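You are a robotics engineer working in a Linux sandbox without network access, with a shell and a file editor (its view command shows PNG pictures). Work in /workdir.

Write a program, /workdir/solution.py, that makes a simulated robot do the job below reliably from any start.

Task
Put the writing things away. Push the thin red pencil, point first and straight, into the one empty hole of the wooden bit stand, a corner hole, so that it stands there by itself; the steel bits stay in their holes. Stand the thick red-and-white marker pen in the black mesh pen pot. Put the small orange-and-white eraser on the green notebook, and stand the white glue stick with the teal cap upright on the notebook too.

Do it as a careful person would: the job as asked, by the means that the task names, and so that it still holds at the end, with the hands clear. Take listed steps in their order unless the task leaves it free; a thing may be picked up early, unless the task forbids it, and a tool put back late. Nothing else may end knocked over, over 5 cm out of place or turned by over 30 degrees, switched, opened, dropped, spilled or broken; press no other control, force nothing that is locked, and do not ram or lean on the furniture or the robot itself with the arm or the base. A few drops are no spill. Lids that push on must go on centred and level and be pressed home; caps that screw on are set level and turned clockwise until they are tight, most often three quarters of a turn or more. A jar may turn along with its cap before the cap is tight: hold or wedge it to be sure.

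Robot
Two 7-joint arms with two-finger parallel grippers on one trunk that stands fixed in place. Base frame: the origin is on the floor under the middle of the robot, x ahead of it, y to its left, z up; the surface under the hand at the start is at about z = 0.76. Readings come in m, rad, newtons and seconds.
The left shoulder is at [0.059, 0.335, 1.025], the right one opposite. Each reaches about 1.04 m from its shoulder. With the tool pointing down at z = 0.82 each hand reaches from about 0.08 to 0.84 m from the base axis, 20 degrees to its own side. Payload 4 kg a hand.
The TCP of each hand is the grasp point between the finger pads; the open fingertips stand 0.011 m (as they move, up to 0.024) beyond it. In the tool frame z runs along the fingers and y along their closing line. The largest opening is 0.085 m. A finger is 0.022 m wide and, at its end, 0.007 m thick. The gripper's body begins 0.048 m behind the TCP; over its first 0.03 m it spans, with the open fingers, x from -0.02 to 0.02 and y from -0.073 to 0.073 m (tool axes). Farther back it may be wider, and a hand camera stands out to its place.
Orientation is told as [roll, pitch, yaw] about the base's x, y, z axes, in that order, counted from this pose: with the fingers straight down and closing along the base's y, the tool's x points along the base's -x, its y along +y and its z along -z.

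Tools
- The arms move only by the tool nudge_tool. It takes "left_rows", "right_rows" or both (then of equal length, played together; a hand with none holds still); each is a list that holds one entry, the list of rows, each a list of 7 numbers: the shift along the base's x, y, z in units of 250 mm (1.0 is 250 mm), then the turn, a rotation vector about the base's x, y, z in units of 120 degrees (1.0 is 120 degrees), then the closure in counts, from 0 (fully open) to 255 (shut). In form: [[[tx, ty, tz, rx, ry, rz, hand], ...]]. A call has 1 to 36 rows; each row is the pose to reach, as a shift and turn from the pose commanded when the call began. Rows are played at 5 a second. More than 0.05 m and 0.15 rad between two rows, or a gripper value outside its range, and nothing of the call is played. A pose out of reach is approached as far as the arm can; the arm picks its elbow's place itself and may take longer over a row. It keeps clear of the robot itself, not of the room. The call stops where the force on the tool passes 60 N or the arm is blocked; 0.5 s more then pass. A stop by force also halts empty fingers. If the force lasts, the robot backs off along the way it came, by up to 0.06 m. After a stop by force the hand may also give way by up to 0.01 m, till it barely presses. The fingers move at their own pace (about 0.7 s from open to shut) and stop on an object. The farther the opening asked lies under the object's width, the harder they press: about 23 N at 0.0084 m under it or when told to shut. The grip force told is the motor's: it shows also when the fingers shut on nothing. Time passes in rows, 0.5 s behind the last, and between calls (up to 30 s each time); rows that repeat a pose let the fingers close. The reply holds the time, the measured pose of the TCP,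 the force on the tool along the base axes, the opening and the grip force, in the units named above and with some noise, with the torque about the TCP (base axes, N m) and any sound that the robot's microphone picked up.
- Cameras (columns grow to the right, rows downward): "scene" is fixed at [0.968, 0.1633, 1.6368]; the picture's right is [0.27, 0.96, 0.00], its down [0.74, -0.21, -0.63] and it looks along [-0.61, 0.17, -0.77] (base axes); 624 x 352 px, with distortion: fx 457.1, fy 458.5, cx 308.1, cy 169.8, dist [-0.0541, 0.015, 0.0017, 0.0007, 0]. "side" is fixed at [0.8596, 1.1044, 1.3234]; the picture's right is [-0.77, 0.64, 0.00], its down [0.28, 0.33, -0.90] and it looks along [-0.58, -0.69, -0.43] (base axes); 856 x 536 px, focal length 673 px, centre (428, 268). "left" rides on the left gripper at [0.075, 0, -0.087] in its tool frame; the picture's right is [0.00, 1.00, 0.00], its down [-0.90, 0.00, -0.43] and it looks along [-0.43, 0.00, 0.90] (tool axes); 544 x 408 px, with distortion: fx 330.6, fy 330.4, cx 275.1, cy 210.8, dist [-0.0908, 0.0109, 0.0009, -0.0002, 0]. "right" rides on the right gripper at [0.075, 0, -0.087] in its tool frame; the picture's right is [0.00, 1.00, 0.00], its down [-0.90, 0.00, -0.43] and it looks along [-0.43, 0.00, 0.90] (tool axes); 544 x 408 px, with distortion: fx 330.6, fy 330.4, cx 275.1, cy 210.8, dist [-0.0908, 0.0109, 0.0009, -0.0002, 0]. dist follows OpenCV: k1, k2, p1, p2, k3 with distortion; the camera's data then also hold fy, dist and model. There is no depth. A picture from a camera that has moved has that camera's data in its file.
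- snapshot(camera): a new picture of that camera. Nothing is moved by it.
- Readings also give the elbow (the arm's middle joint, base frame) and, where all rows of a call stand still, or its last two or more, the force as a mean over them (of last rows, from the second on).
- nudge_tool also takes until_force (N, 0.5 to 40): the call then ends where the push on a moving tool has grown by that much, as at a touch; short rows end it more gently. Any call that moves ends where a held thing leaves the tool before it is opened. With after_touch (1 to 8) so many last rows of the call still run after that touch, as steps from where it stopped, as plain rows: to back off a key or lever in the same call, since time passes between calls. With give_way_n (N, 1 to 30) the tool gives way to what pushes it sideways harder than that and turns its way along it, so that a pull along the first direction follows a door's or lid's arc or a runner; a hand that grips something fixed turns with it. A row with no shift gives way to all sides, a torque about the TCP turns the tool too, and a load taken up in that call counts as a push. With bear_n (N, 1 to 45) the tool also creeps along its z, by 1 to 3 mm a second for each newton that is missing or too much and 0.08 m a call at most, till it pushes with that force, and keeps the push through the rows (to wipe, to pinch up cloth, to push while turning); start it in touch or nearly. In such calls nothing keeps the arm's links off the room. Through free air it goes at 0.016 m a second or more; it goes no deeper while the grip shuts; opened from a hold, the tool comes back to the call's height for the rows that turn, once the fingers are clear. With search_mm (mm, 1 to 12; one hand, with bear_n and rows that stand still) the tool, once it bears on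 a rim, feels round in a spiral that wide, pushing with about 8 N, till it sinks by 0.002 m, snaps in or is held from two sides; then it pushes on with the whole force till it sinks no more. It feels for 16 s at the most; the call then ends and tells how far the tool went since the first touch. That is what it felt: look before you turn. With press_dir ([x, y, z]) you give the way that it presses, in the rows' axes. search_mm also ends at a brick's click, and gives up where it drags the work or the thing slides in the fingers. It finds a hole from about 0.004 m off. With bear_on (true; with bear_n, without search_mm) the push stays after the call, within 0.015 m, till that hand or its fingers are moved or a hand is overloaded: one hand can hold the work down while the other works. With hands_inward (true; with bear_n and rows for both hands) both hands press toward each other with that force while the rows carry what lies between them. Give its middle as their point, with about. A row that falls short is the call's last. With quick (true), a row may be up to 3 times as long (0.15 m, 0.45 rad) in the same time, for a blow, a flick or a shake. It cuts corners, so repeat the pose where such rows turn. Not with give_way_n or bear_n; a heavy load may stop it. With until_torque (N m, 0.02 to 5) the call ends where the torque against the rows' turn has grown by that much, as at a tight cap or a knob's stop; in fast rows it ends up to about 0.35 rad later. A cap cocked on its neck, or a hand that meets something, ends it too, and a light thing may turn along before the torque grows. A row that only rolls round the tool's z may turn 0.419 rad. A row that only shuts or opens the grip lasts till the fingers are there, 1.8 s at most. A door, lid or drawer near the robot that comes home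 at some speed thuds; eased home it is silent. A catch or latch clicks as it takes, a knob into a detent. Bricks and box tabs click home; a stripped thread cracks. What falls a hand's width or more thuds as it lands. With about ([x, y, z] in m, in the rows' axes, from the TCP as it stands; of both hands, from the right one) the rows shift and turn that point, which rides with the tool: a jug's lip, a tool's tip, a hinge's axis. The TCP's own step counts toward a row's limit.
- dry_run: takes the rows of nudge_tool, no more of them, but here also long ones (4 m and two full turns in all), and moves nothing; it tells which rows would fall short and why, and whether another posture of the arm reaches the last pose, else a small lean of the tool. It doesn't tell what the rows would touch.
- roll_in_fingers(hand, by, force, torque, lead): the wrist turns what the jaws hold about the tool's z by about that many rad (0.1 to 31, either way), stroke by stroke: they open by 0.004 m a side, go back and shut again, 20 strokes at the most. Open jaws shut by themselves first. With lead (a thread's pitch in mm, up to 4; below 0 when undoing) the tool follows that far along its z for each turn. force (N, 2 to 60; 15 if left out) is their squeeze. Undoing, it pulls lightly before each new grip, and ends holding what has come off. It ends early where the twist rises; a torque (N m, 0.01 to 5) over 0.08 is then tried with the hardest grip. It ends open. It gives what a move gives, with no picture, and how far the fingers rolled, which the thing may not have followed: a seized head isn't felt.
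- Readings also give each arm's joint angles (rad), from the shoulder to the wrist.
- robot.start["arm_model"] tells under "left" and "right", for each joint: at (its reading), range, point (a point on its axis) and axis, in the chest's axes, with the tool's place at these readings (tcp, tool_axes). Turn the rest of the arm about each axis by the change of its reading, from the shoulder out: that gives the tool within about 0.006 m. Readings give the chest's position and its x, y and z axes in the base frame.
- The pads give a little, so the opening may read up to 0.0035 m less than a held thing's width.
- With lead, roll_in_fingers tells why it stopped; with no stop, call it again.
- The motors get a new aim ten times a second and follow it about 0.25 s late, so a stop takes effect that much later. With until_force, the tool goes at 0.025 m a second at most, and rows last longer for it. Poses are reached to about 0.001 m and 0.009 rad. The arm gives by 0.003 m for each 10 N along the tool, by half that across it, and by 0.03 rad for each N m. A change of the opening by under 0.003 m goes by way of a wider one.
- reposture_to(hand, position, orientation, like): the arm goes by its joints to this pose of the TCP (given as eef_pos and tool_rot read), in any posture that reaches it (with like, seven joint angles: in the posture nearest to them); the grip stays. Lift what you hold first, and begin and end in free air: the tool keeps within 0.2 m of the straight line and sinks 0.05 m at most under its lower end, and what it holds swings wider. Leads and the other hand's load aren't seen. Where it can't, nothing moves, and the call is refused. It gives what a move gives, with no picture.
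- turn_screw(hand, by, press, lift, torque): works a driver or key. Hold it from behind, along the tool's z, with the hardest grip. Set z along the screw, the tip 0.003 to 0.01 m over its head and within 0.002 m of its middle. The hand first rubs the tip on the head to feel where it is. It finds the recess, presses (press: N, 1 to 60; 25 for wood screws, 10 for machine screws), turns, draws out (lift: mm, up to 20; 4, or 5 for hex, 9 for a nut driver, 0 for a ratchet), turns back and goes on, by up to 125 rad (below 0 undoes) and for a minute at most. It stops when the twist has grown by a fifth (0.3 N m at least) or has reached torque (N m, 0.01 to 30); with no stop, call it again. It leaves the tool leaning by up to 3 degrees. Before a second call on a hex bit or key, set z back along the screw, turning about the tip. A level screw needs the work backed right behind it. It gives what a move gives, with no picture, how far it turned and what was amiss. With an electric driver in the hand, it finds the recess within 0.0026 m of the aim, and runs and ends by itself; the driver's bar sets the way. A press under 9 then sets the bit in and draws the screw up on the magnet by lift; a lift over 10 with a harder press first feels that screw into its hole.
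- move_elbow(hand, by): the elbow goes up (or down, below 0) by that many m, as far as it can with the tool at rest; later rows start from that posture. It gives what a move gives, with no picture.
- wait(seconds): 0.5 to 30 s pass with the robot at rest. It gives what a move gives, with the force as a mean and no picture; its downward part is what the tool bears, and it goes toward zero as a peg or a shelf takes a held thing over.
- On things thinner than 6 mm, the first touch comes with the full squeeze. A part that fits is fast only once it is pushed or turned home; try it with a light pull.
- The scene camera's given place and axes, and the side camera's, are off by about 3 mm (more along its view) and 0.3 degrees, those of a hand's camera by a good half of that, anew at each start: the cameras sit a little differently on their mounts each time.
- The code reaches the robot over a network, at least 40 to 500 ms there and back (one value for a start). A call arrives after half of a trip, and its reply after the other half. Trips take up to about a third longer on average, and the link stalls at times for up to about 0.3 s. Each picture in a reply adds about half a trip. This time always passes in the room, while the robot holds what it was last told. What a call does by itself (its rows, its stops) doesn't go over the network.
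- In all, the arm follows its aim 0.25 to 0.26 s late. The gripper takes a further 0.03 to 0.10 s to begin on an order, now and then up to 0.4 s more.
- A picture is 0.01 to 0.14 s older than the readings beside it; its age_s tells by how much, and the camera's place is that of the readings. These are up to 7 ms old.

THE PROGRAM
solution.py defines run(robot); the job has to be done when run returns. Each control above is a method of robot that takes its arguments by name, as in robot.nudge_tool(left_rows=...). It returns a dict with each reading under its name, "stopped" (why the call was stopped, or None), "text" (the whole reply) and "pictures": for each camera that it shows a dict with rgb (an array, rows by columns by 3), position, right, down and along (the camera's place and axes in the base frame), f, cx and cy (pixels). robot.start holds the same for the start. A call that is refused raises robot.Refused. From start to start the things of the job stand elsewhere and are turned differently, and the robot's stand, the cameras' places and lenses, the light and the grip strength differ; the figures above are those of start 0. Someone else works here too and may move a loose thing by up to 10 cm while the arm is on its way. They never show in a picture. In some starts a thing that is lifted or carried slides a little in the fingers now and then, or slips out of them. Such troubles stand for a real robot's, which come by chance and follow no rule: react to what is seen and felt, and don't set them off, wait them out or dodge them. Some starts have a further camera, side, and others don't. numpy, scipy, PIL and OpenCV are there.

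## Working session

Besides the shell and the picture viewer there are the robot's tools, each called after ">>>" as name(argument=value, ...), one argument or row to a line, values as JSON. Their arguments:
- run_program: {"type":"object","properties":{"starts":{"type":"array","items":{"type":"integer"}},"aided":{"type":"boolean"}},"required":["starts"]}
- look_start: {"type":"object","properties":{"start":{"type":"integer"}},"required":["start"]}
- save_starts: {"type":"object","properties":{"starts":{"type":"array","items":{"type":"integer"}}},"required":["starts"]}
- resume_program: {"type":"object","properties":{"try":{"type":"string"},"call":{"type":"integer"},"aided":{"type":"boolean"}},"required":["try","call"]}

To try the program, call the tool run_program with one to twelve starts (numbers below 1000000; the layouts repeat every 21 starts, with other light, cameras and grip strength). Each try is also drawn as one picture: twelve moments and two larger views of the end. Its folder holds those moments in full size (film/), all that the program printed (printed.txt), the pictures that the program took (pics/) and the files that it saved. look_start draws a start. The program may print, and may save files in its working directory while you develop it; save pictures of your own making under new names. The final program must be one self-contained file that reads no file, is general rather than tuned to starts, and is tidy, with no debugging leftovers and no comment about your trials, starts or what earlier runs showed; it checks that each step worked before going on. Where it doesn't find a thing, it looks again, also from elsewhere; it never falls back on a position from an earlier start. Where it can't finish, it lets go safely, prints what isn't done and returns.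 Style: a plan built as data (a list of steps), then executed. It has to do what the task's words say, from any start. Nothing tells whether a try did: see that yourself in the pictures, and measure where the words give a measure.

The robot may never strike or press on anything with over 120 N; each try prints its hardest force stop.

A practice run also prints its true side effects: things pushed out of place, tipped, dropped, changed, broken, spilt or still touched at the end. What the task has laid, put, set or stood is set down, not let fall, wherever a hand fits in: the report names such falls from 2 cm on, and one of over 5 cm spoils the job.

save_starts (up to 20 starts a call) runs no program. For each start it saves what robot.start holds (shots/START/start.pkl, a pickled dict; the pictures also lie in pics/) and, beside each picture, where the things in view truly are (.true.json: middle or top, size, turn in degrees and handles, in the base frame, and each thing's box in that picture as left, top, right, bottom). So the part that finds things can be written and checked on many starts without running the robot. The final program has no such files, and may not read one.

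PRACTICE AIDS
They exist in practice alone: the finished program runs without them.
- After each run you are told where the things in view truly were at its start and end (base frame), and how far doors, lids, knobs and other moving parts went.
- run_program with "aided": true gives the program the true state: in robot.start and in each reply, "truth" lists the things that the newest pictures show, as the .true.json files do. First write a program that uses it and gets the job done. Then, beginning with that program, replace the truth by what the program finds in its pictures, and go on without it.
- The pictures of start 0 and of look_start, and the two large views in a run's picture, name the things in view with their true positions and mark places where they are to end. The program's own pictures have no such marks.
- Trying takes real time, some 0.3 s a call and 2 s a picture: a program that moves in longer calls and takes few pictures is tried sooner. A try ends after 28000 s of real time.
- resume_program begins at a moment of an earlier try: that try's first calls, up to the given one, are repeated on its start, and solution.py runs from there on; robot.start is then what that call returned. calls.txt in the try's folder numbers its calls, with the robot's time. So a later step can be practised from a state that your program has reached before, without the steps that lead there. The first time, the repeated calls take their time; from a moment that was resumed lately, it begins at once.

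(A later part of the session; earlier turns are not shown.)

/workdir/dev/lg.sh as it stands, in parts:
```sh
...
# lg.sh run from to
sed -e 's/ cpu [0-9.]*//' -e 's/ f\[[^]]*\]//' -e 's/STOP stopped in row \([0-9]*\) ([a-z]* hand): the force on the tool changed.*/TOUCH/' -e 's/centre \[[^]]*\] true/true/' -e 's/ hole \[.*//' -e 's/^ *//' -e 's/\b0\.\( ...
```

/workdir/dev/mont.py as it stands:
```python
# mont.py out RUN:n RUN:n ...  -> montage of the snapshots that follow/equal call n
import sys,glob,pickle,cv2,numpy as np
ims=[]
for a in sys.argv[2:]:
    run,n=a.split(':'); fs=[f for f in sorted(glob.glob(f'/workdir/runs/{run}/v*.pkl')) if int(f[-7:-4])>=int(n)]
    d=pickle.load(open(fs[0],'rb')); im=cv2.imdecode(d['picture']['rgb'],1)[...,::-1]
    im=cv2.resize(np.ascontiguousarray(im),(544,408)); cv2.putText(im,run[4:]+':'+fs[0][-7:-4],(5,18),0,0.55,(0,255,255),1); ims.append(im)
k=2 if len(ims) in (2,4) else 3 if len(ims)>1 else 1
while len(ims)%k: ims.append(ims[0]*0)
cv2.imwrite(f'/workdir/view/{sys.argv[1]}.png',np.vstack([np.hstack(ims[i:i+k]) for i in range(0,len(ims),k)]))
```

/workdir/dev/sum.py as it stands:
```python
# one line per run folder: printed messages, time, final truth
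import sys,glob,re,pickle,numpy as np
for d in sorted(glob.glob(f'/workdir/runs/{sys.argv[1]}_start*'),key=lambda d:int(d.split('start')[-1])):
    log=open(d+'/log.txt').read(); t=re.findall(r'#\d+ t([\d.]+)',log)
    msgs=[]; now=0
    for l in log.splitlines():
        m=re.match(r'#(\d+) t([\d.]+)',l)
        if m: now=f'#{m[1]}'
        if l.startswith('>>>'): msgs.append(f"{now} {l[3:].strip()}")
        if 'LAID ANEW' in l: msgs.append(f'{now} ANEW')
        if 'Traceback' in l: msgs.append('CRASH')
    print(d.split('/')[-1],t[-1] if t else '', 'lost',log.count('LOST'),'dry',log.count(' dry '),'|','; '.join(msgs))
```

>>> run_program(
  starts=[119,120,124,108,111,116,117,118,121,122,123,125],
  aided=true,
)

```text
start 119: the program ran to its end; ended at 207 s after 125 calls; force stops 0; side effects: none; picture: runs/038_start119/film.png
truly, at the start (base frame, m): pencil middle [0.509, 0.057, 0.764], turned -135.0 degrees; stand hole for the size eight star bit top [0.626, 0.05, 0.77], turned -135.0 degrees; marker pen middle [0.651, 0.198, 0.769], turned -135.0 degrees; pen pot middle [0.335, -0.171, 0.809], turned -73.0 degrees; eraser middle [0.727, 0.27, 0.766], turned 126.0 degrees; notebook middle [0.868, -0.03, 0.766], turned 54.0 degrees; glue stick middle [0.495, 0.089, 0.808], turned 123.0 degrees; right slotted screw middle [0.564, -0.261, 0.777], turned -129.0 degrees; left slotted screw middle [0.579, -0.243, 0.777], turned -129.0 degrees; screw test block middle [0.587, -0.233, 0.77], turned -129.0 degrees; left cross screw middle [0.61, -0.205, 0.777], turned -129.0 degrees; small cross bit middle [0.558, -0.018, 0.783], turned -45.0 degrees; narrow flat bit middle [0.576, -0.036, 0.783], turned -45.0 degrees; four millimetre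 hex bit middle [0.593, -0.019, 0.783], turned -45.0 degrees; size twenty star bit middle [0.575, -0.001, 0.783], turned -45.0 degrees; magnetic bit handle middle [0.678, -0.162, 0.771], turned -44.0 degrees
truly, at the end (base frame, m): pencil middle [0.627, 0.046, 0.856], turned 112.0 degrees; stand hole for the size eight star bit top [0.627, 0.05, 0.77], turned -135.0 degrees; marker pen middle [0.327, -0.179, 0.831], turned -116.0 degrees; pen pot middle [0.335, -0.171, 0.809], turned -73.0 degrees; eraser middle [0.828, -0.001, 0.779], turned 129.0 degrees; notebook middle [0.868, -0.03, 0.766], turned 54.0 degrees; glue stick middle [0.886, -0.043, 0.821], turned -169.0 degrees; right lamp switch middle [0.571, -0.947, 1.124], turned to 9.0 degrees (shut -9.0, open 9.0); ring light switch middle [0.61, -0.907, 1.124], turned to 9.0 degrees (shut -9.0, open 9.0); left lamp switch middle [0.65, -0.868, 1.124], turned to 9.0 degrees (shut -9.0, open 9.0)
truly, parts that move: right lamp switch turns from -9 (shut) to 9 (open) degrees: 9 at the start, 9 to 9 on the way, 9 at the end; ring light switch turns from -9 (shut) to 9 (open) degrees: 9 at the start, 9 to 9 on the way, 9 at the end; left lamp switch turns from -9 (shut) to 9 (open) degrees: 9 at the start, 9 to 9 on the way, 9 at the end
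  the pencil slipped out of the fingers

start 120: the program ran to its end; ended at 202 s after 153 calls; force stops 0; side effects: none; picture: runs/038_start120/film.png
truly, at the start (base frame, m): pencil middle [0.544, -0.049, 0.764], turned -135.0 degrees; stand hole for the size eight star bit top [0.661, -0.056, 0.77], turned -135.0 degrees; marker pen middle [0.686, 0.092, 0.769], turned -135.0 degrees; pen pot middle [0.537, -0.262, 0.809], turned -13.0 degrees; eraser middle [0.776, 0.228, 0.766], turned -57.0 degrees; notebook middle [0.875, 0.006, 0.766], turned 49.0 degrees; glue stick middle [0.531, -0.012, 0.808], turned -165.0 degrees; size ten star bit middle [0.644, -0.073, 0.783], turned -45.0 degrees; size fifteen star bit middle [0.627, -0.09, 0.783], turned -45.0 degrees; size twenty star bit middle [0.61, -0.107, 0.783], turned -45.0 degrees; small cross bit middle [0.593, -0.124, 0.783], turned -45.0 degrees; bit stand middle [0.636, -0.099, 0.769], turned -135.0 degrees; two and a half millimetre hex bit middle [0.663, -0.091, 0.783], turned -45.0 degrees; three millimetre hex bit middle [0.646, -0.108, 0.783], turned -45.0 degrees; four millimetre hex bit middle [0.629, -0.125, 0.783], turned -45.0 degrees; narrow flat bit middle [0.612, -0.142, 0.783], turned -45.0 degrees
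truly, at the end (base frame, m): pencil middle [0.657, -0.055, 0.856], turned -26.0 degrees; stand hole for the size eight star bit top [0.661, -0.056, 0.77], turned -135.0 degrees; marker pen middle [0.537, -0.268, 0.831], turned 82.0 degrees; pen pot middle [0.537, -0.262, 0.809], turned -13.0 degrees; eraser middle [0.84, 0.041, 0.779], turned -56.0 degrees; notebook middle [0.875, 0.006, 0.766], turned 49.0 degrees; glue stick middle [0.89, -0.008, 0.821], turned -114.0 degrees
  the marker slipped out of the fingers
  the marker slipped out of the fingers

start 124: the program ran to its end; ended at 142 s after 100 calls; force stops 0; side effects: none; picture: runs/038_start124/film.png
truly, at the start (base frame, m): pencil middle [0.544, 0.021, 0.764], turned -135.0 degrees; stand hole for the size eight star bit top [0.661, 0.015, 0.77], turned -135.0 degrees; marker pen middle [0.686, 0.163, 0.769], turned -135.0 degrees; pen pot middle [0.4, -0.081, 0.809], turned -59.0 degrees; eraser middle [0.617, 0.153, 0.766], turned 51.0 degrees; notebook middle [0.881, 0.038, 0.766], turned -136.0 degrees; glue stick middle [0.37, -0.192, 0.808], turned -119.0 degrees; small cross bit middle [0.593, -0.053, 0.783], turned -45.0 degrees; narrow flat bit middle [0.612, -0.071, 0.783], turned -45.0 degrees; screw test block middle [0.622, -0.269, 0.77], turned -129.0 degrees; size twenty star bit middle [0.61, -0.036, 0.783], turned -45.0 degrees; four millimetre hex bit middle [0.629, -0.054, 0.783], turned -45.0 degrees; size fifteen star bit middle [0.627, -0.019, 0.783], turned -45.0 degrees
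truly, at the end (base frame, m): pencil middle [0.662, 0.011, 0.856], turned 110.0 degrees; stand hole for the size eight star bit top [0.661, 0.015, 0.77], turned -135.0 degrees; marker pen middle [0.397, -0.086, 0.831], turned -117.0 degrees; pen pot middle [0.4, -0.081, 0.809], turned -59.0 degrees; eraser middle [0.864, 0.095, 0.779], turned -1.0 degrees; notebook middle [0.881, 0.038, 0.766], turned -136.0 degrees; glue stick middle [0.892, 0.018, 0.821], turned -179.0 degrees; right lamp switch middle [0.606, -0.982, 1.124], turned to 9.0 degrees (shut -9.0, open 9.0)
truly, parts that move: right lamp switch turns from -9 (shut) to 9 (open) degrees: 9 at the start, 9 to 9 on the way, 9 at the end

start 108: the program ran to its end; ended at 177 s after 108 calls; force stops 0; side effects: none; picture: runs/038_start108/film.png
truly, at the start (base frame, m): pencil middle [0.58, -0.014, 0.764], turned -135.0 degrees; stand hole for the size eight star bit top [0.697, -0.02, 0.77], turned -135.0 degrees; marker pen middle [0.721, 0.127, 0.769], turned -135.0 degrees; pen pot middle [0.354, -0.182, 0.809], turned 43.0 degrees; eraser middle [0.873, 0.152, 0.766], turned -66.0 degrees; notebook middle [0.964, -0.115, 0.766], turned -150.0 degrees; glue stick middle [0.535, -0.183, 0.808], turned -143.0 degrees; small cross bit middle [0.629, -0.088, 0.783], turned -45.0 degrees; narrow flat bit middle [0.647, -0.107, 0.783], turned -45.0 degrees; size twenty star bit middle [0.646, -0.071, 0.783], turned -45.0 degrees; four millimetre hex bit middle [0.664, -0.09, 0.783], turned -45.0 degrees; size fifteen star bit middle [0.663, -0.054, 0.783], turned -45.0 degrees; three millimetre hex bit middle [0.681, -0.073, 0.783], turned -45.0 degrees; screw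 test block middle [0.658, -0.304, 0.77], turned -129.0 degrees; bit stand middle [0.672, -0.064, 0.769], turned -135.0 degrees; size ten star bit middle [0.68, -0.037, 0.783], turned -45.0 degrees
truly, at the end (base frame, m): pencil middle [0.697, -0.025, 0.856], turned 104.0 degrees; stand hole for the size eight star bit top [0.697, -0.021, 0.77], turned -135.0 degrees; marker pen middle [0.351, -0.183, 0.831], turned -117.0 degrees; pen pot middle [0.354, -0.182, 0.809], turned 43.0 degrees; eraser middle [0.905, -0.087, 0.779], turned -44.0 degrees; notebook middle [0.964, -0.115, 0.766], turned -150.0 degrees; glue stick middle [0.946, -0.151, 0.821], turned 157.0 degrees

start 111: the program ran to its end; ended at 145 s after 106 calls; force stops 0; side effects: none; picture: runs/038_start111/film.png
truly, at the start (base frame, m): pencil middle [0.37, 0.4, 0.764], turned -90.0 degrees; stand hole for the size eight star bit top [0.457, 0.478, 0.77], turned -90.0 degrees; marker pen middle [0.37, 0.6, 0.769], turned -90.0 degrees; pen pot middle [0.483, 0.148, 0.809], turned 71.0 degrees; eraser middle [0.519, 0.877, 0.766], turned 43.0 degrees; notebook middle [0.654, 0.596, 0.766], turned -86.0 degrees; glue stick middle [0.438, 0.255, 0.808], turned 176.0 degrees; size ten star bit middle [0.457, 0.454, 0.783], turned 0.0 degrees; size fifteen star bit middle [0.457, 0.43, 0.783], turned 0.0 degrees; two and a half millimetre hex bit middle [0.483, 0.454, 0.783], turned 0.0 degrees; size twenty star bit middle [0.457, 0.406, 0.783], turned 0.0 degrees; two millimetre hex bit middle [0.483, 0.478, 0.783], turned 0.0 degrees; three millimetre hex bit middle [0.483, 0.43, 0.783], turned 0.0 degrees; four millimetre hex bit middle [0.483, 0.406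, 0.783], turned 0.0 degrees; small cross bit middle [0.457, 0.382, 0.783], turned 0.0 degrees; bit stand middle [0.47, 0.43, 0.769], turned -90.0 degrees
truly, at the end (base frame, m): pencil middle [0.461, 0.481, 0.856], turned -149.0 degrees; stand hole for the size eight star bit top [0.457, 0.478, 0.77], turned -90.0 degrees; marker pen middle [0.483, 0.149, 0.831], turned -85.0 degrees; pen pot middle [0.483, 0.148, 0.809], turned 71.0 degrees; eraser middle [0.603, 0.586, 0.779], turned -12.0 degrees; notebook middle [0.654, 0.596, 0.766], turned -86.0 degrees; glue stick middle [0.678, 0.592, 0.821], turned -118.0 degrees

start 116: the program ran to its end; ended at 153 s after 108 calls; force stops 0; side effects: none; picture: runs/038_start116/film.png
truly, at the start (base frame, m): pencil middle [0.42, 0.4, 0.764], turned -90.0 degrees; stand hole for the size eight star bit top [0.507, 0.478, 0.77], turned -90.0 degrees; marker pen middle [0.42, 0.6, 0.769], turned -90.0 degrees; pen pot middle [0.497, 0.101, 0.809], turned 36.0 degrees; eraser middle [0.429, 0.833, 0.766], turned -17.0 degrees; notebook middle [0.703, 0.67, 0.766], turned -87.0 degrees; glue stick middle [0.469, 0.259, 0.808], turned 85.0 degrees; size ten star bit middle [0.507, 0.454, 0.783], turned 0.0 degrees; two millimetre hex bit middle [0.533, 0.478, 0.783], turned 0.0 degrees; size fifteen star bit middle [0.507, 0.43, 0.783], turned 0.0 degrees; two and a half millimetre hex bit middle [0.533, 0.454, 0.783], turned 0.0 degrees; size twenty star bit middle [0.507, 0.406, 0.783], turned 0.0 degrees; three millimetre hex bit middle [0.533, 0.43, 0.783], turned 0.0 degrees; bit stand middle [0.52, 0.43, 0.769], turned -90.0 degrees; small cross bit middle [0.507, 0.382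, 0.783], turned 0.0 degrees; four millimetre hex bit middle [0.533, 0.406, 0.783], turned 0.0 degrees
truly, at the end (base frame, m): pencil middle [0.511, 0.48, 0.856], turned -151.0 degrees; stand hole for the size eight star bit top [0.508, 0.478, 0.77], turned -91.0 degrees; marker pen middle [0.496, 0.098, 0.831], turned -103.0 degrees; pen pot middle [0.497, 0.101, 0.809], turned 36.0 degrees; eraser middle [0.65, 0.663, 0.779], turned -26.0 degrees; notebook middle [0.703, 0.67, 0.766], turned -87.0 degrees; glue stick middle [0.725, 0.669, 0.821], turned 158.0 degrees

start 117: the program ran to its end; ended at 177 s after 114 calls; force stops 0; side effects: none; picture: runs/038_start117/film.png
truly, at the start (base frame, m): pencil middle [0.32, 0.45, 0.764], turned -90.0 degrees; stand hole for the size eight star bit top [0.407, 0.528, 0.77], turned -90.0 degrees; marker pen middle [0.32, 0.65, 0.769], turned -90.0 degrees; pen pot middle [0.33, 0.221, 0.809], turned 152.0 degrees; eraser middle [0.355, 0.925, 0.766], turned -94.0 degrees; notebook middle [0.676, 0.694, 0.766], turned 113.0 degrees; glue stick middle [0.441, 0.154, 0.808], turned 51.0 degrees; size fifteen star bit middle [0.407, 0.48, 0.783], turned 0.0 degrees; size ten star bit middle [0.407, 0.504, 0.783], turned 0.0 degrees; size twenty star bit middle [0.407, 0.456, 0.783], turned 0.0 degrees; three millimetre hex bit middle [0.433, 0.48, 0.783], turned 0.0 degrees; four millimetre hex bit middle [0.433, 0.456, 0.783], turned 0.0 degrees; two and a half millimetre hex bit middle [0.433, 0.504, 0.783], turned 0.0 degrees; small cross bit middle [0.407, 0.432, 0.783], turned 0.0 degrees; two millimetre hex bit middle [0.433, 0.528, 0.783], turned 0.0 degrees; narrow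 flat bit middle [0.433, 0.432, 0.783], turned 0.0 degrees
truly, at the end (base frame, m): pencil middle [0.403, 0.53, 0.856], turned -19.0 degrees; stand hole for the size eight star bit top [0.406, 0.528, 0.77], turned -90.0 degrees; marker pen middle [0.334, 0.224, 0.831], turned -109.0 degrees; pen pot middle [0.33, 0.221, 0.809], turned 152.0 degrees; eraser middle [0.643, 0.684, 0.779], turned -158.0 degrees; notebook middle [0.676, 0.694, 0.766], turned 113.0 degrees; glue stick middle [0.711, 0.679, 0.821], turned 30.0 degrees

start 118: the program ran to its end; ended at 182 s after 108 calls; force stops 0; side effects: none; picture: runs/038_start118/film.png
truly, at the start (base frame, m): pencil middle [0.509, -0.014, 0.764], turned -135.0 degrees; stand hole for the size eight star bit top [0.626, -0.02, 0.77], turned -135.0 degrees; marker pen middle [0.651, 0.127, 0.769], turned -135.0 degrees; pen pot middle [0.325, -0.189, 0.809], turned 68.0 degrees; eraser middle [0.894, 0.221, 0.766], turned 120.0 degrees; notebook middle [0.838, 0.056, 0.766], turned 132.0 degrees; glue stick middle [0.552, -0.163, 0.808], turned 170.0 degrees; small cross bit middle [0.558, -0.088, 0.783], turned -45.0 degrees; narrow flat bit middle [0.576, -0.107, 0.783], turned -45.0 degrees; size twenty star bit middle [0.575, -0.071, 0.783], turned -45.0 degrees; four millimetre hex bit middle [0.593, -0.09, 0.783], turned -45.0 degrees; size fifteen star bit middle [0.592, -0.054, 0.783], turned -45.0 degrees; three millimetre hex bit middle [0.61, -0.073, 0.783], turned -45.0 degrees; bit stand middle [0.601, -0.064, 0.769], turned -135.0 degrees; size ten star bit middle [0.609, -0.037, 0.783], turned -45.0 degrees; right cross screw middle [0.595, -0.295, 0.777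], turned -129.0 degrees
truly, at the end (base frame, m): pencil middle [0.627, -0.025, 0.856], turned 111.0 degrees; stand hole for the size eight star bit top [0.626, -0.021, 0.77], turned -135.0 degrees; marker pen middle [0.33, -0.185, 0.831], turned -133.0 degrees; pen pot middle [0.325, -0.189, 0.809], turned 68.0 degrees; eraser middle [0.876, 0.092, 0.779], turned 131.0 degrees; notebook middle [0.838, 0.056, 0.766], turned 132.0 degrees; glue stick middle [0.796, 0.061, 0.821], turned -132.0 degrees; right lamp switch middle [0.571, -1.017, 1.124], turned to 9.0 degrees (shut -9.0, open 9.0); ring light switch middle [0.61, -0.978, 1.124], turned to 9.0 degrees (shut -9.0, open 9.0)
truly, parts that move: right lamp switch turns from -9 (shut) to 9 (open) degrees: 9 at the start, 9 to 9 on the way, 9 at the end; ring light switch turns from -9 (shut) to 9 (open) degrees: 9 at the start, 9 to 9 on the way, 9 at the end

start 121: the program ran to its end; ended at 217 s after 148 calls; force stops 0; side effects: none; picture: runs/038_start121/film.png
truly, at the start (base frame, m): pencil middle [0.544, 0.021, 0.764], turned -135.0 degrees; stand hole for the size eight star bit top [0.661, 0.015, 0.77], turned -135.0 degrees; marker pen middle [0.686, 0.163, 0.769], turned -135.0 degrees; pen pot middle [0.498, -0.226, 0.809], turned 71.0 degrees; eraser middle [0.836, 0.364, 0.766], turned -159.0 degrees; notebook middle [0.928, -0.006, 0.766], turned -122.0 degrees; glue stick middle [0.355, -0.211, 0.808], turned -70.0 degrees; small cross bit middle [0.593, -0.053, 0.783], turned -45.0 degrees; narrow flat bit middle [0.612, -0.071, 0.783], turned -45.0 degrees; screw test block middle [0.622, -0.269, 0.77], turned -129.0 degrees; size twenty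 star bit middle [0.61, -0.036, 0.783], turned -45.0 degrees; four millimetre hex bit middle [0.629, -0.054, 0.783], turned -45.0 degrees
truly, at the end (base frame, m): pencil middle [0.663, 0.009, 0.856], turned 114.0 degrees; stand hole for the size eight star bit top [0.662, 0.012, 0.77], turned -136.0 degrees; marker pen middle [0.501, -0.221, 0.831], turned -101.0 degrees; pen pot middle [0.498, -0.226, 0.809], turned 71.0 degrees; eraser middle [0.886, 0.018, 0.779], turned 147.0 degrees; notebook middle [0.928, -0.006, 0.766], turned -122.0 degrees; glue stick middle [0.945, -0.024, 0.821], turned 27.0 degrees
  the pencil toppled in the hole

start 122: the program ran to its end; ended at 160 s after 113 calls; force stops 0; side effects: none; picture: runs/038_start122/film.png
truly, at the start (base frame, m): pencil middle [0.32, 0.35, 0.764], turned -90.0 degrees; stand hole for the size eight star bit top [0.407, 0.428, 0.77], turned -90.0 degrees; marker pen middle [0.32, 0.55, 0.769], turned -90.0 degrees; pen pot middle [0.394, 0.202, 0.809], turned 10.0 degrees; eraser middle [0.318, 0.878, 0.766], turned 28.0 degrees; notebook middle [0.55, 0.579, 0.766], turned -6.0 degrees; glue stick middle [0.283, 0.297, 0.808], turned 32.0 degrees; two millimetre hex bit middle [0.433, 0.428, 0.783], turned 0.0 degrees; two and a half millimetre hex bit middle [0.433, 0.404, 0.783], turned 0.0 degrees; size ten star bit middle [0.407, 0.404, 0.783], turned 0.0 degrees; three millimetre hex bit middle [0.433, 0.38, 0.783], turned 0.0 degrees; size fifteen star bit middle [0.407, 0.38, 0.783], turned 0.0 degrees; four millimetre hex bit middle [0.433, 0.356, 0.783], turned 0.0 degrees; size twenty star bit middle [0.407, 0.356, 0.783], turned 0.0 degrees; bit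 stand middle [0.42, 0.38, 0.769], turned -90.0 degrees; small cross bit middle [0.407, 0.332, 0.783], turned 0.0 degrees
truly, at the end (base frame, m): pencil middle [0.413, 0.431, 0.856], turned -159.0 degrees; stand hole for the size eight star bit top [0.41, 0.429, 0.77], turned -91.0 degrees; marker pen middle [0.387, 0.188, 0.828], turned 75.0 degrees; pen pot middle [0.394, 0.201, 0.809], turned 10.0 degrees; eraser middle [0.556, 0.63, 0.779], turned 84.0 degrees; notebook middle [0.55, 0.579, 0.766], turned -6.0 degrees; glue stick middle [0.549, 0.552, 0.821], turned -3.0 degrees

start 123: the program ran to its end; ended at 150 s after 100 calls; force stops 0; side effects: none; picture: runs/038_start123/film.png
truly, at the start (base frame, m): pencil middle [0.57, -0.2, 0.764], turned -90.0 degrees; stand hole for the size eight star bit top [0.657, -0.122, 0.77], turned -90.0 degrees; marker pen middle [0.57, 0.0, 0.769], turned -90.0 degrees; pen pot middle [0.618, -0.362, 0.809], turned 174.0 degrees; eraser middle [0.595, 0.394, 0.766], turned 117.0 degrees; notebook middle [0.732, 0.089, 0.766], turned -52.0 degrees; glue stick middle [0.652, -0.44, 0.808], turned -62.0 degrees; small cross bit middle [0.657, -0.218, 0.783], turned 0.0 degrees; size twenty star bit middle [0.657, -0.194, 0.783], turned 0.0 degrees; size fifteen star bit middle [0.657, -0.17, 0.783], turned 0.0 degrees
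truly, at the end (base frame, m): pencil middle [0.661, -0.123, 0.856], turned 170.0 degrees; stand hole for the size eight star bit top [0.657, -0.122, 0.77], turned -90.0 degrees; marker pen middle [0.618, -0.367, 0.831], turned -70.0 degrees; pen pot middle [0.618, -0.362, 0.809], turned 174.0 degrees; eraser middle [0.774, 0.119, 0.779], turned 101.0 degrees; notebook middle [0.732, 0.089, 0.766], turned -52.0 degrees; glue stick middle [0.71, 0.067, 0.821], turned -129.0 degrees

start 125: the program ran to its end; ended at 340 s after 284 calls; force stops 0; side effects: glue stick tipped; picture: runs/038_start125/film.png
truly, at the start (base frame, m): pencil middle [0.509, -0.014, 0.764], turned -135.0 degrees; stand hole for the size eight star bit top [0.626, -0.021, 0.77], turned -135.0 degrees; marker pen middle [0.651, 0.127, 0.769], turned -135.0 degrees; pen pot middle [0.445, -0.242, 0.809], turned 59.0 degrees; eraser middle [0.706, 0.245, 0.766], turned 24.0 degrees; notebook middle [0.849, -0.091, 0.766], turned -130.0 degrees; glue stick middle [0.513, -0.059, 0.808], turned -147.0 degrees; right slotted screw middle [0.564, -0.332, 0.777], turned -129.0 degrees; left slotted screw middle [0.579, -0.313, 0.777], turned -129.0 degrees; right cross screw middle [0.594, -0.295, 0.777], turned -129.0 degrees; left cross screw middle [0.61, -0.276, 0.777], turned -129.0 degrees; screw test block middle [0.587, -0.304, 0.77], turned -129.0 degrees; narrow flat bit middle [0.576, -0.107, 0.783], turned -45.0 degrees; small cross bit middle [0.558, -0.088, 0.783], turned -45.0 degrees; four millimetre hex bit middle [0.593, -0.09, 0.783], turned -45.0 degrees; magnetic bit handle middle [0.678, -0.233, 0.771], turned -44.0 degrees
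truly, at the end (base frame, m): pencil middle [0.626, -0.025, 0.856], turned 102.0 degrees; stand hole for the size eight star bit top [0.626, -0.021, 0.77], turned -135.0 degrees; marker pen middle [0.448, -0.241, 0.831], turned -101.0 degrees; pen pot middle [0.445, -0.242, 0.809], turned 59.0 degrees; eraser middle [0.812, -0.062, 0.779], turned -42.0 degrees; notebook middle [0.849, -0.091, 0.766], turned -130.0 degrees; glue stick middle [0.795, -0.123, 0.786], turned -128.0 degrees; right lamp switch middle [0.571, -1.018, 1.124], turned to 9.0 degrees (shut -9.0, open 9.0); ring light switch middle [0.61, -0.978, 1.124], turned to 9.0 degrees (shut -9.0, open 9.0)
truly, parts that move: right lamp switch turns from -9 (shut) to 9 (open) degrees: 9 at the start, 9 to 9 on the way, 9 at the end; ring light switch turns from -9 (shut) to 9 (open) degrees: 9 at the start, 9 to 9 on the way, 9 at the end
  the marker slipped out of the fingers
  the glue slipped out of the fingers
  the glue doesn't stay where it was seen
  the fingers missed the glue
  the glue doesn't stay where it was seen
  the glue doesn't stay where it was seen
  the fingers missed the glue
  the right arm finds no way there
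  the right arm finds no way there
  the right arm finds no way there
  the right arm finds no way there
  the right arm finds no way there
  the right arm finds no way there
  the right arm finds no way there
  the right arm finds no way there
  the right arm finds no way there
  the right arm finds no way there
  the right arm finds no way there
  the right arm finds no way there
NOT DONE: stand the glue stick on the notebook
```

```bash
cd /workdir; python3 dev/sum.py 038 | cut -c1-260; n=$(grep -n ">>>.*glue slipped" runs/038_start125/log.txt | head -1 | cut -d: -f1); sed -n "$((n-12)),$((n+75))p" runs/038_start125/log.txt | grep -v snap | sed -e 's/ cpu [0-9.]*//' -e 's/ f\[[^]]*\]//' | cut -c1-140
```

```text
038_start108 175.9 lost 0 dry 0 | 
038_start111 144.4 lost 0 dry 0 | 
038_start116 152.4 lost 1 dry 0 | 
038_start117 176.5 lost 0 dry 0 | 
038_start118 181.1 lost 0 dry 0 | 
038_start119 205.9 lost 0 dry 0 | #24 the pencil slipped out of the fingers
038_start120 201.4 lost 0 dry 0 | #60 the marker slipped out of the fingers; #74 the marker slipped out of the fingers; #94 ANEW
038_start121 216.5 lost 0 dry 0 | #41 the pencil toppled in the hole
038_start122 160.1 lost 0 dry 1 | 
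038_start123 149.5 lost 0 dry 0 | 
038_start124 141.5 lost 0 dry 0 | 
038_start125 339.9 lost 0 dry 0 | #55 the marker slipped out of the fingers; #105 the glue slipped out of the fingers; #140 the glue doesn't stay where it was seen; #157 the fingers missed the glue; #193 the glue doesn't stay where it was seen; #230 the glue d
    see glue 0.90 [0.512 -0.058] up err [-1 1 0]
    best_grip left [0.51 -0.06 0.83 0.00 0.70] w0.025 cost 5.9
    best_route to [0.51 -0.06 0.89 -0.00 0.70] cost 1.3
#99 t135.2 nudge l n6 p[0.5067 -0.0572 0.8941] y0 t40 w0.0511 q[1.1 1.8 -0.5 0.4 -0.5]
    see glue 0.91 [0.512 -0.058] up err [-1 1 0]
    best_grip left [0.51 -0.06 0.83 0.00 0.70] w0.025 cost 5.9
#101 t139.1 nudge l n14 uf p[0.5070 -0.0587 0.8335] y0 t40 w0.0511 q[1.0 1.8 -0.6 0.2 -0.5]
#102 t140.3 nudge l n1 p[0.5070 -0.0585 0.8334] y0 t40 w0.0247 q[1.0 1.8 -0.6 0.2 -0.5]
#103 t141.7 nudge l n4 p[0.5067 -0.0581 0.8732] y0 t40 w0.0247 q[1.0 1.8 -0.5 0.3 -0.5]
    best_route to [0.74 -0.08 1.01 -0.45 0.70] cost 2.0
#105 t144.6 nudge l n10 p[0.7456 -0.0826 1.0067] y-26 t40 w0.0 q[0.6 1.1 -0.5 0.7 0.2] heard=thud
>>>   the glue slipped out of the fingers
#106 t145.8 nudge l n1 p[0.7454 -0.0830 1.0075] y-26 t40 w0.03 q[0.6 1.1 -0.5 0.7 0.2]
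#107 t147.3 nudge l n5 p[0.7458 -0.0832 1.0771] y-26 t40 w0.03 q[0.6 0.9 -0.5 0.9 0.1]
      TRUTH glue [0.513 -0.059 0.808] -> [0.795 -0.123 0.786] yaw -147.0->-128.0 tilt 90 z [0.769, 0.802]
    see glue 0.87 [0.807 -0.132] up err [12 -9 35]
    best_grip left [0.80 -0.13 0.84 -1.05 0.95] w0.025 cost 3.9
    best_route to [0.72 0.02 0.94 -1.05 0.90] cost 1.3
#110 t150.6 nudge l n8 p[0.7214 0.0154 0.9375] y-60 t52 w0.0507 q[-0.7 1.4 -0.4 0.4 1.3]
    see glue 0.94 [0.795 -0.122] err [-0 1 -1] 90.9
    best_grip right [0.82 -0.14 0.80 2.49 0.61] w0.025 cost 350.9
    best_grip left [0.81 -0.13 0.80 -0.65 0.60] w0.025 cost 6.2
    best_route to [0.72 -0.07 0.93 -0.65 0.45] cost 1.1
#113 t153.5 nudge l n8 p[0.7192 -0.0659 0.9292] y-37 t26 w0.0507 q[0.2 0.9 -0.3 0.9 0.3]
    see glue 0.78 [0.803 -0.130] up err [8 -7 35]
    best_grip left [0.80 -0.13 0.85 -0.79 0.70] w0.025 cost 2.1
    best_route to [0.80 -0.13 0.91 -0.79 0.70] cost 0.7
#116 t155.9 nudge l n5 p[0.7991 -0.1261 0.9065] y-45 t40 w0.0507 q[0.0 0.8 -0.3 0.7 0.5]
    see glue 0.95 [0.795 -0.121] err [0 2 -1] 86.4
    best_grip left [0.81 -0.13 0.80 -0.73 0.60] w0.025 cost 6.1
    best_route to [0.81 -0.13 0.83 -0.73 0.60] cost 0.6
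#119 t158.0 nudge l n5 p[0.8070 -0.1322 0.8344] y-42 t34 w0.0507 q[0.1 0.5 -0.3 0.8 0.3]
    see glue 0.87 [0.820 -0.136] up err [25 -13 35]
    best_grip left [0.82 -0.13 0.85 -0.79 0.70] w0.025 cost 2.1
    best_route to [0.72 -0.03 0.97 -0.79 0.70] cost 1.3
#122 t160.5 nudge l n7 p[0.7185 -0.0339 0.9693] y-45 t40 w0.0507 q[-0.1 1.3 -0.4 0.5 0.6]
    see glue 0.84 [0.800 -0.122] up err [5 1 35]
    see notebook 0.87 [0.843 -0.095] err [-6 -4 0] -0.7
    best_grip left [0.80 -0.12 0.85 -1.05 0.70] w0.025 cost 2.1
    best_route to [0.80 -0.12 0.91 -1.05 0.70] cost 0.9
#125 t163.1 nudge l n6 p[0.7972 -0.1164 0.9066] y-60 t40 w0.0507 q[-0.2 0.6 -0.3 0.9 0.8]
    see glue 0.95 [0.797 -0.119] err [2 4 -1] 88.2
    best_grip left [0.81 -0.13 0.80 -0.70 0.60] w0.025 cost 6.6
    best_route to [0.81 -0.13 0.83 -0.70 0.60] cost 0.8
#128 t165.3 nudge l n6 p[0.8087 -0.1296 0.8356] y-40 t34 w0.0507 q[0.1 0.5 -0.3 0.8 0.3]
    see glue 0.78 [0.817 -0.133] up err [22 -10 35]
    best_grip left [0.81 -0.13 0.85 -0.79 0.70] w0.025 cost 2.1
    best_route to [0.72 -0.03 0.97 -0.79 0.70] cost 1.4
#131 t168.1 nudge l n8 p[0.7157 -0.0318 0.9694] y-45 t40 w0.0507 q[-0.1 1.3 -0.4 0.5 0.6]
    see glue 0.83 [0.801 -0.122] up err [6 1 35]
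    see notebook 0.88 [0.840 -0.092] err [-9 -1 0] -0.7
    best_grip left [0.80 -0.12 0.85 -1.05 0.70] w0.025 cost 2.1
    best_route to [0.80 -0.12 0.91 -1.05 0.70] cost 0.9
#134 t170.6 nudge l n6 p[0.7983 -0.1169 0.9060] y-60 t40 w0.0507 q[-0.2 0.6 -0.3 0.8 0.8]
    see glue 0.94 [0.795 -0.121] err [-0 2 -1] 87.3
    best_grip left [0.81 -0.13 0.80 -0.71 0.60] w0.025 cost 6.1
    best_route to [0.81 -0.13 0.83 -0.71 0.60] cost 0.8
#137 t172.9 nudge l n6 p[0.8071 -0.1317 0.8352] y-41 t34 w0.0507 q[0.1 0.5 -0.2 0.8 0.3]
    see glue 0.78 [0.817 -0.132] up err [22 -9 35]
    best_grip left [0.81 -0.13 0.85 -0.79 0.70] w0.025 cost 2.1
    best_route to [0.71 -0.03 0.97 -0.79 0.70] cost 5.2
#140 t176.2 nudge l n11 p[0.7148 -0.0298 0.9685] y-45 t40 w0.0507 q[-0.0 1.3 -0.5 0.5 0.7]
    see glue 0.84 [0.801 -0.122] up err [6 1 35]
    see notebook 0.88 [0.842 -0.094] err [-7 -3 0] 0.1
>>>   the glue doesn't stay where it was seen
#142 t178.1 nudge l n5 p[0.7152 -0.0304 1.0387] y-45 t40 w0.0507 q[0.0 1.2 -0.4 0.7 0.6]
    best_grip left [0.80 -0.12 0.85 -0.26 0.70] w0.025 cost 3.7
    best_route to [0.66 -0.08 0.97 -0.26 0.70] cost 1.0
#144 t180.8 nudge l n7 p[0.6617 -0.0844 0.9687] y-15 t40 w0.0507 q[0.7 1.4 -0.3 0.5 -0.2]
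    see glue 0.94 [0.795 -0.122] err [0 1 -1] 86.9
    see notebook 0.94 [0.845 -0.092] err [-4 -1 0] 4.5
    best_grip right [0.82 -0.14 0.80 2.42 0.61] w0.025 cost 336.4
    best_grip left [0.81 -0.13 0.80 -0.72 0.60] w0.025 cost 6.0
    best_route to [0.72 -0.06 0.93 -0.72 0.45] cost 0.9
```

View /workdir/runs/038_start125/film.png

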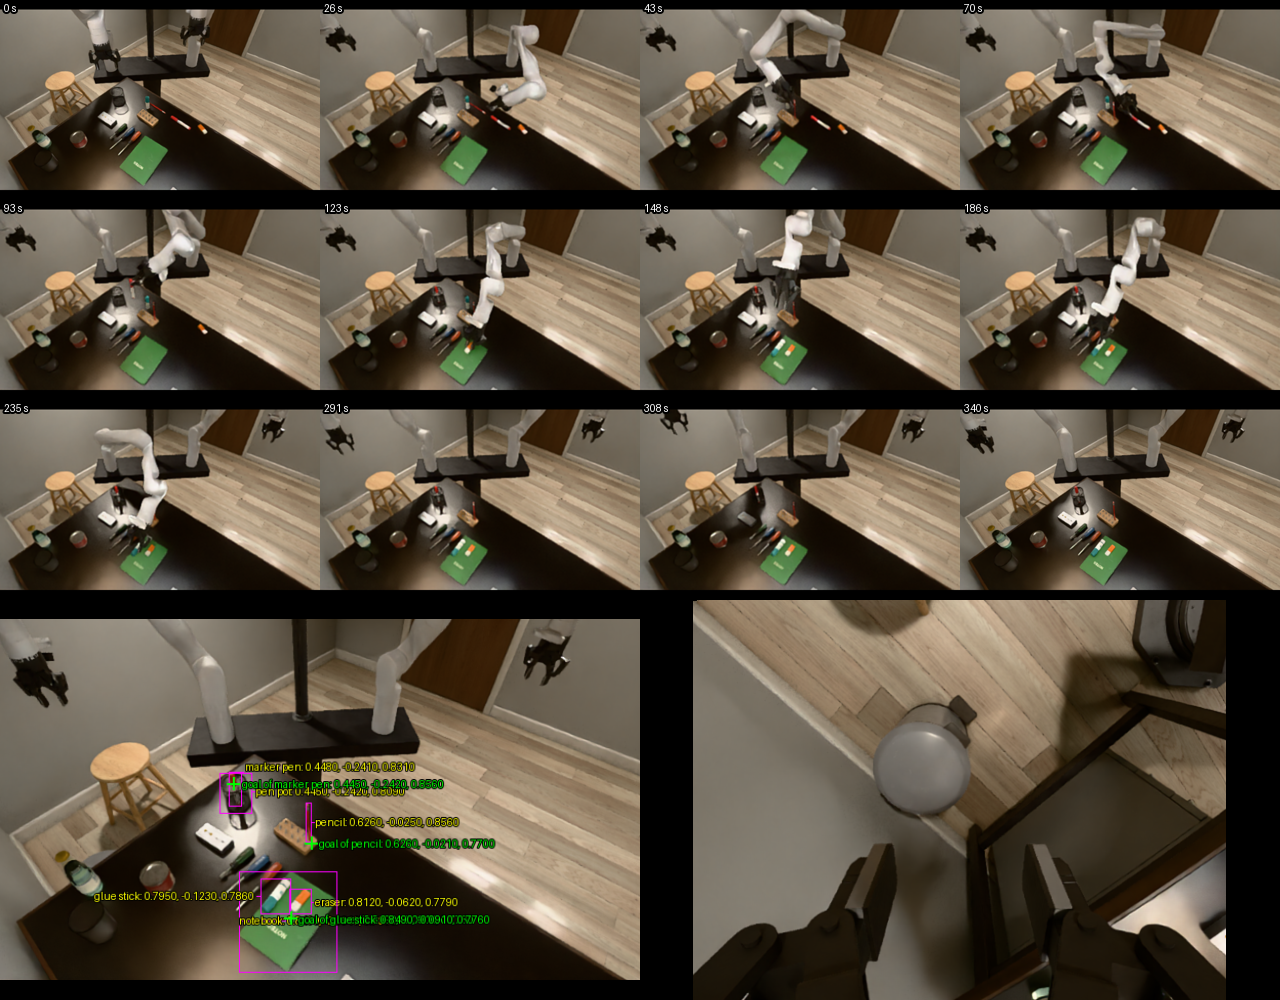

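```bash
cd /workdir && n=$(grep -n ">>>.*finds no way" runs/038_start125/log.txt | head -1 | cut -d: -f1); sed -n "$((n-34)),$((n+26))p" runs/038_start125/log.txt | grep -v snap | sed -e 's/ cpu [0-9.]*//' -e 's/ f\[[^]]*\]//' | cut -c1-150; python3 dev/mont.py out 038_start125:108 038_start125:114 038_start125:120 038_start125:123
```

```text
    see glue 0.83 [0.812 -0.134] up err [17 -11 35]
    best_grip right [0.81 -0.13 0.85 -0.26 0.70] w0.025 cost 3.2
    best_route to [0.81 -0.13 0.91 -0.26 0.70] cost 0.1
#240 t276.9 nudge r n4 p[0.8062 -0.1320 0.9070] y-15 t40 w0.0509 q[0.7 1.2 -0.3 0.6 -0.5]
    see glue 0.84 [0.816 -0.135] up err [21 -12 35]
    best_grip right [0.81 -0.13 0.85 -0.26 0.70] w0.025 cost 3.1
#242 t281.0 nudge r n14 uf p[0.8119 -0.1339 0.8464] y-15 t40 w0.0509 q[0.7 1.2 -0.3 0.5 -0.6]
#243 t282.4 nudge r n1 p[0.8118 -0.1331 0.8468] y-15 t40 w0.0 q[0.7 1.2 -0.3 0.5 -0.6]
#244 t283.7 nudge r n1 p[0.8118 -0.1331 0.8468] y-15 t40 w0.0511 q[0.7 1.2 -0.3 0.5 -0.6]
>>>   the fingers missed the glue
#245 t285.3 nudge r n5 p[0.8118 -0.1336 0.9169] y-15 t40 w0.0511 q[0.7 1.1 -0.3 0.6 -0.5]
    best_route to [0.23 -0.78 1.05 -2.62 0.00] cost 5.8
#247 t290.7 nudge r n23 p[0.2303 -0.7804 1.0549] y-150 t0 w0.0511 q[1.2 1.3 -0.6 1.6 -0.9]
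    find_in_hole 0.67 lean [0.027 -0.024] err [-3 -2 -1]
    see pencil 0.67 [0.623 -0.027] up err [-3 -2 -1]
    find_in_pot 0.61 [0.19 0.07 0.98] err [-19 -7 0]
    see marker 0.61 [0.448 -0.238] up err [0 3 0]
    see eraser 0.89 [0.807 -0.065] err [-5 -3 -0] 6.2
    see glue 0.96 [0.788 -0.125] err [-7 -2 -1] 89.2
    best_grip right [0.81 -0.15 0.80 2.46 0.61] w0.025 cost 337.8
    best_route to [0.78 -0.12 0.96 2.46 -0.20] cost 126.4
#253 t293.9 nudge r n7 p[0.1867 -0.6656 1.1545] y-150 t0 w0.0511 q[1.5 1.4 -0.3 1.7 -1.1]
#254 t298.3 repos r n0 p[0.1864 -0.6660 1.1544] y-150 t0 w0.0511 q[0.1 1.4 -0.0 1.6 -1.4]
    best_route to [0.78 -0.12 0.96 2.46 -0.20] cost 126.3
    best_route to [0.78 -0.12 0.96 2.46 -0.20] cost 126.3
    best_route to [0.78 -0.12 0.96 2.46 -0.20] cost 126.3
    best_route to [0.78 -0.12 0.96 2.46 -0.20] cost 126.3
>>>   the right arm finds no way there
    best_grip right [0.81 -0.15 0.80 2.46 0.61] w0.025 cost 337.8
    best_route to [0.78 -0.12 0.96 2.46 -0.20] cost 126.3
    best_route to [0.78 -0.12 0.96 2.46 -0.20] cost 126.3
    best_route to [0.78 -0.12 0.96 2.46 -0.20] cost 126.3
#255 t301.1 nudge r n4 p[0.1865 -0.6660 1.1555] y-150 t0 w0.0511 q[0.1 1.4 -0.0 1.6 -1.4]
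#256 t301.9 repos r n0 p[0.1865 -0.6660 1.1555] y-150 t0 w0.0511 q[0.1 1.4 -0.0 1.6 -1.4]
    best_route to [0.78 -0.12 0.96 2.46 -0.20] cost 126.3
    best_route to [0.78 -0.12 0.96 2.46 -0.20] cost 126.3
>>>   the right arm finds no way there
    best_grip right [0.81 -0.15 0.80 2.46 0.61] w0.025 cost 337.8
    best_route to [0.78 -0.12 0.96 2.46 -0.20] cost 126.3
    best_route to [0.78 -0.12 0.96 2.46 -0.20] cost 126.3
    best_route to [0.78 -0.12 0.96 2.46 -0.20] cost 126.3
#257 t304.3 nudge r n4 p[0.1864 -0.6669 1.1544] y-150 t0 w0.0511 q[0.1 1.4 -0.0 1.6 -1.4]
#258 t305.1 repos r n0 p[0.1864 -0.6669 1.1545] y-150 t0 w0.0511 q[0.1 1.4 -0.0 1.6 -1.4]
    best_route to [0.78 -0.12 0.96 2.46 -0.20] cost 126.3
    best_route to [0.78 -0.12 0.96 2.46 -0.20] cost 126.3
>>>   the right arm finds no way there
    best_grip right [0.81 -0.15 0.80 2.46 0.61] w0.025 cost 337.8
    best_route to [0.78 -0.12 0.96 2.46 -0.20] cost 126.3
    best_route to [0.78 -0.12 0.96 2.46 -0.20] cost 126.3
    best_route to [0.78 -0.12 0.96 2.46 -0.20] cost 126.3
#259 t307.6 nudge r n4 p[0.1864 -0.6669 1.1545] y-150 t0 w0.0511 q[0.1 1.4 -0.0 1.6 -1.4]
#260 t308.3 repos r n0 p[0.1864 -0.6669 1.1545] y-150 t0 w0.0511 q[0.1 1.4 -0.0 1.6 -1.4]
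    best_route to [0.78 -0.12 0.96 2.46 -0.20] cost 126.3
    best_route to [0.78 -0.12 0.96 2.46 -0.20] cost 126.3
```

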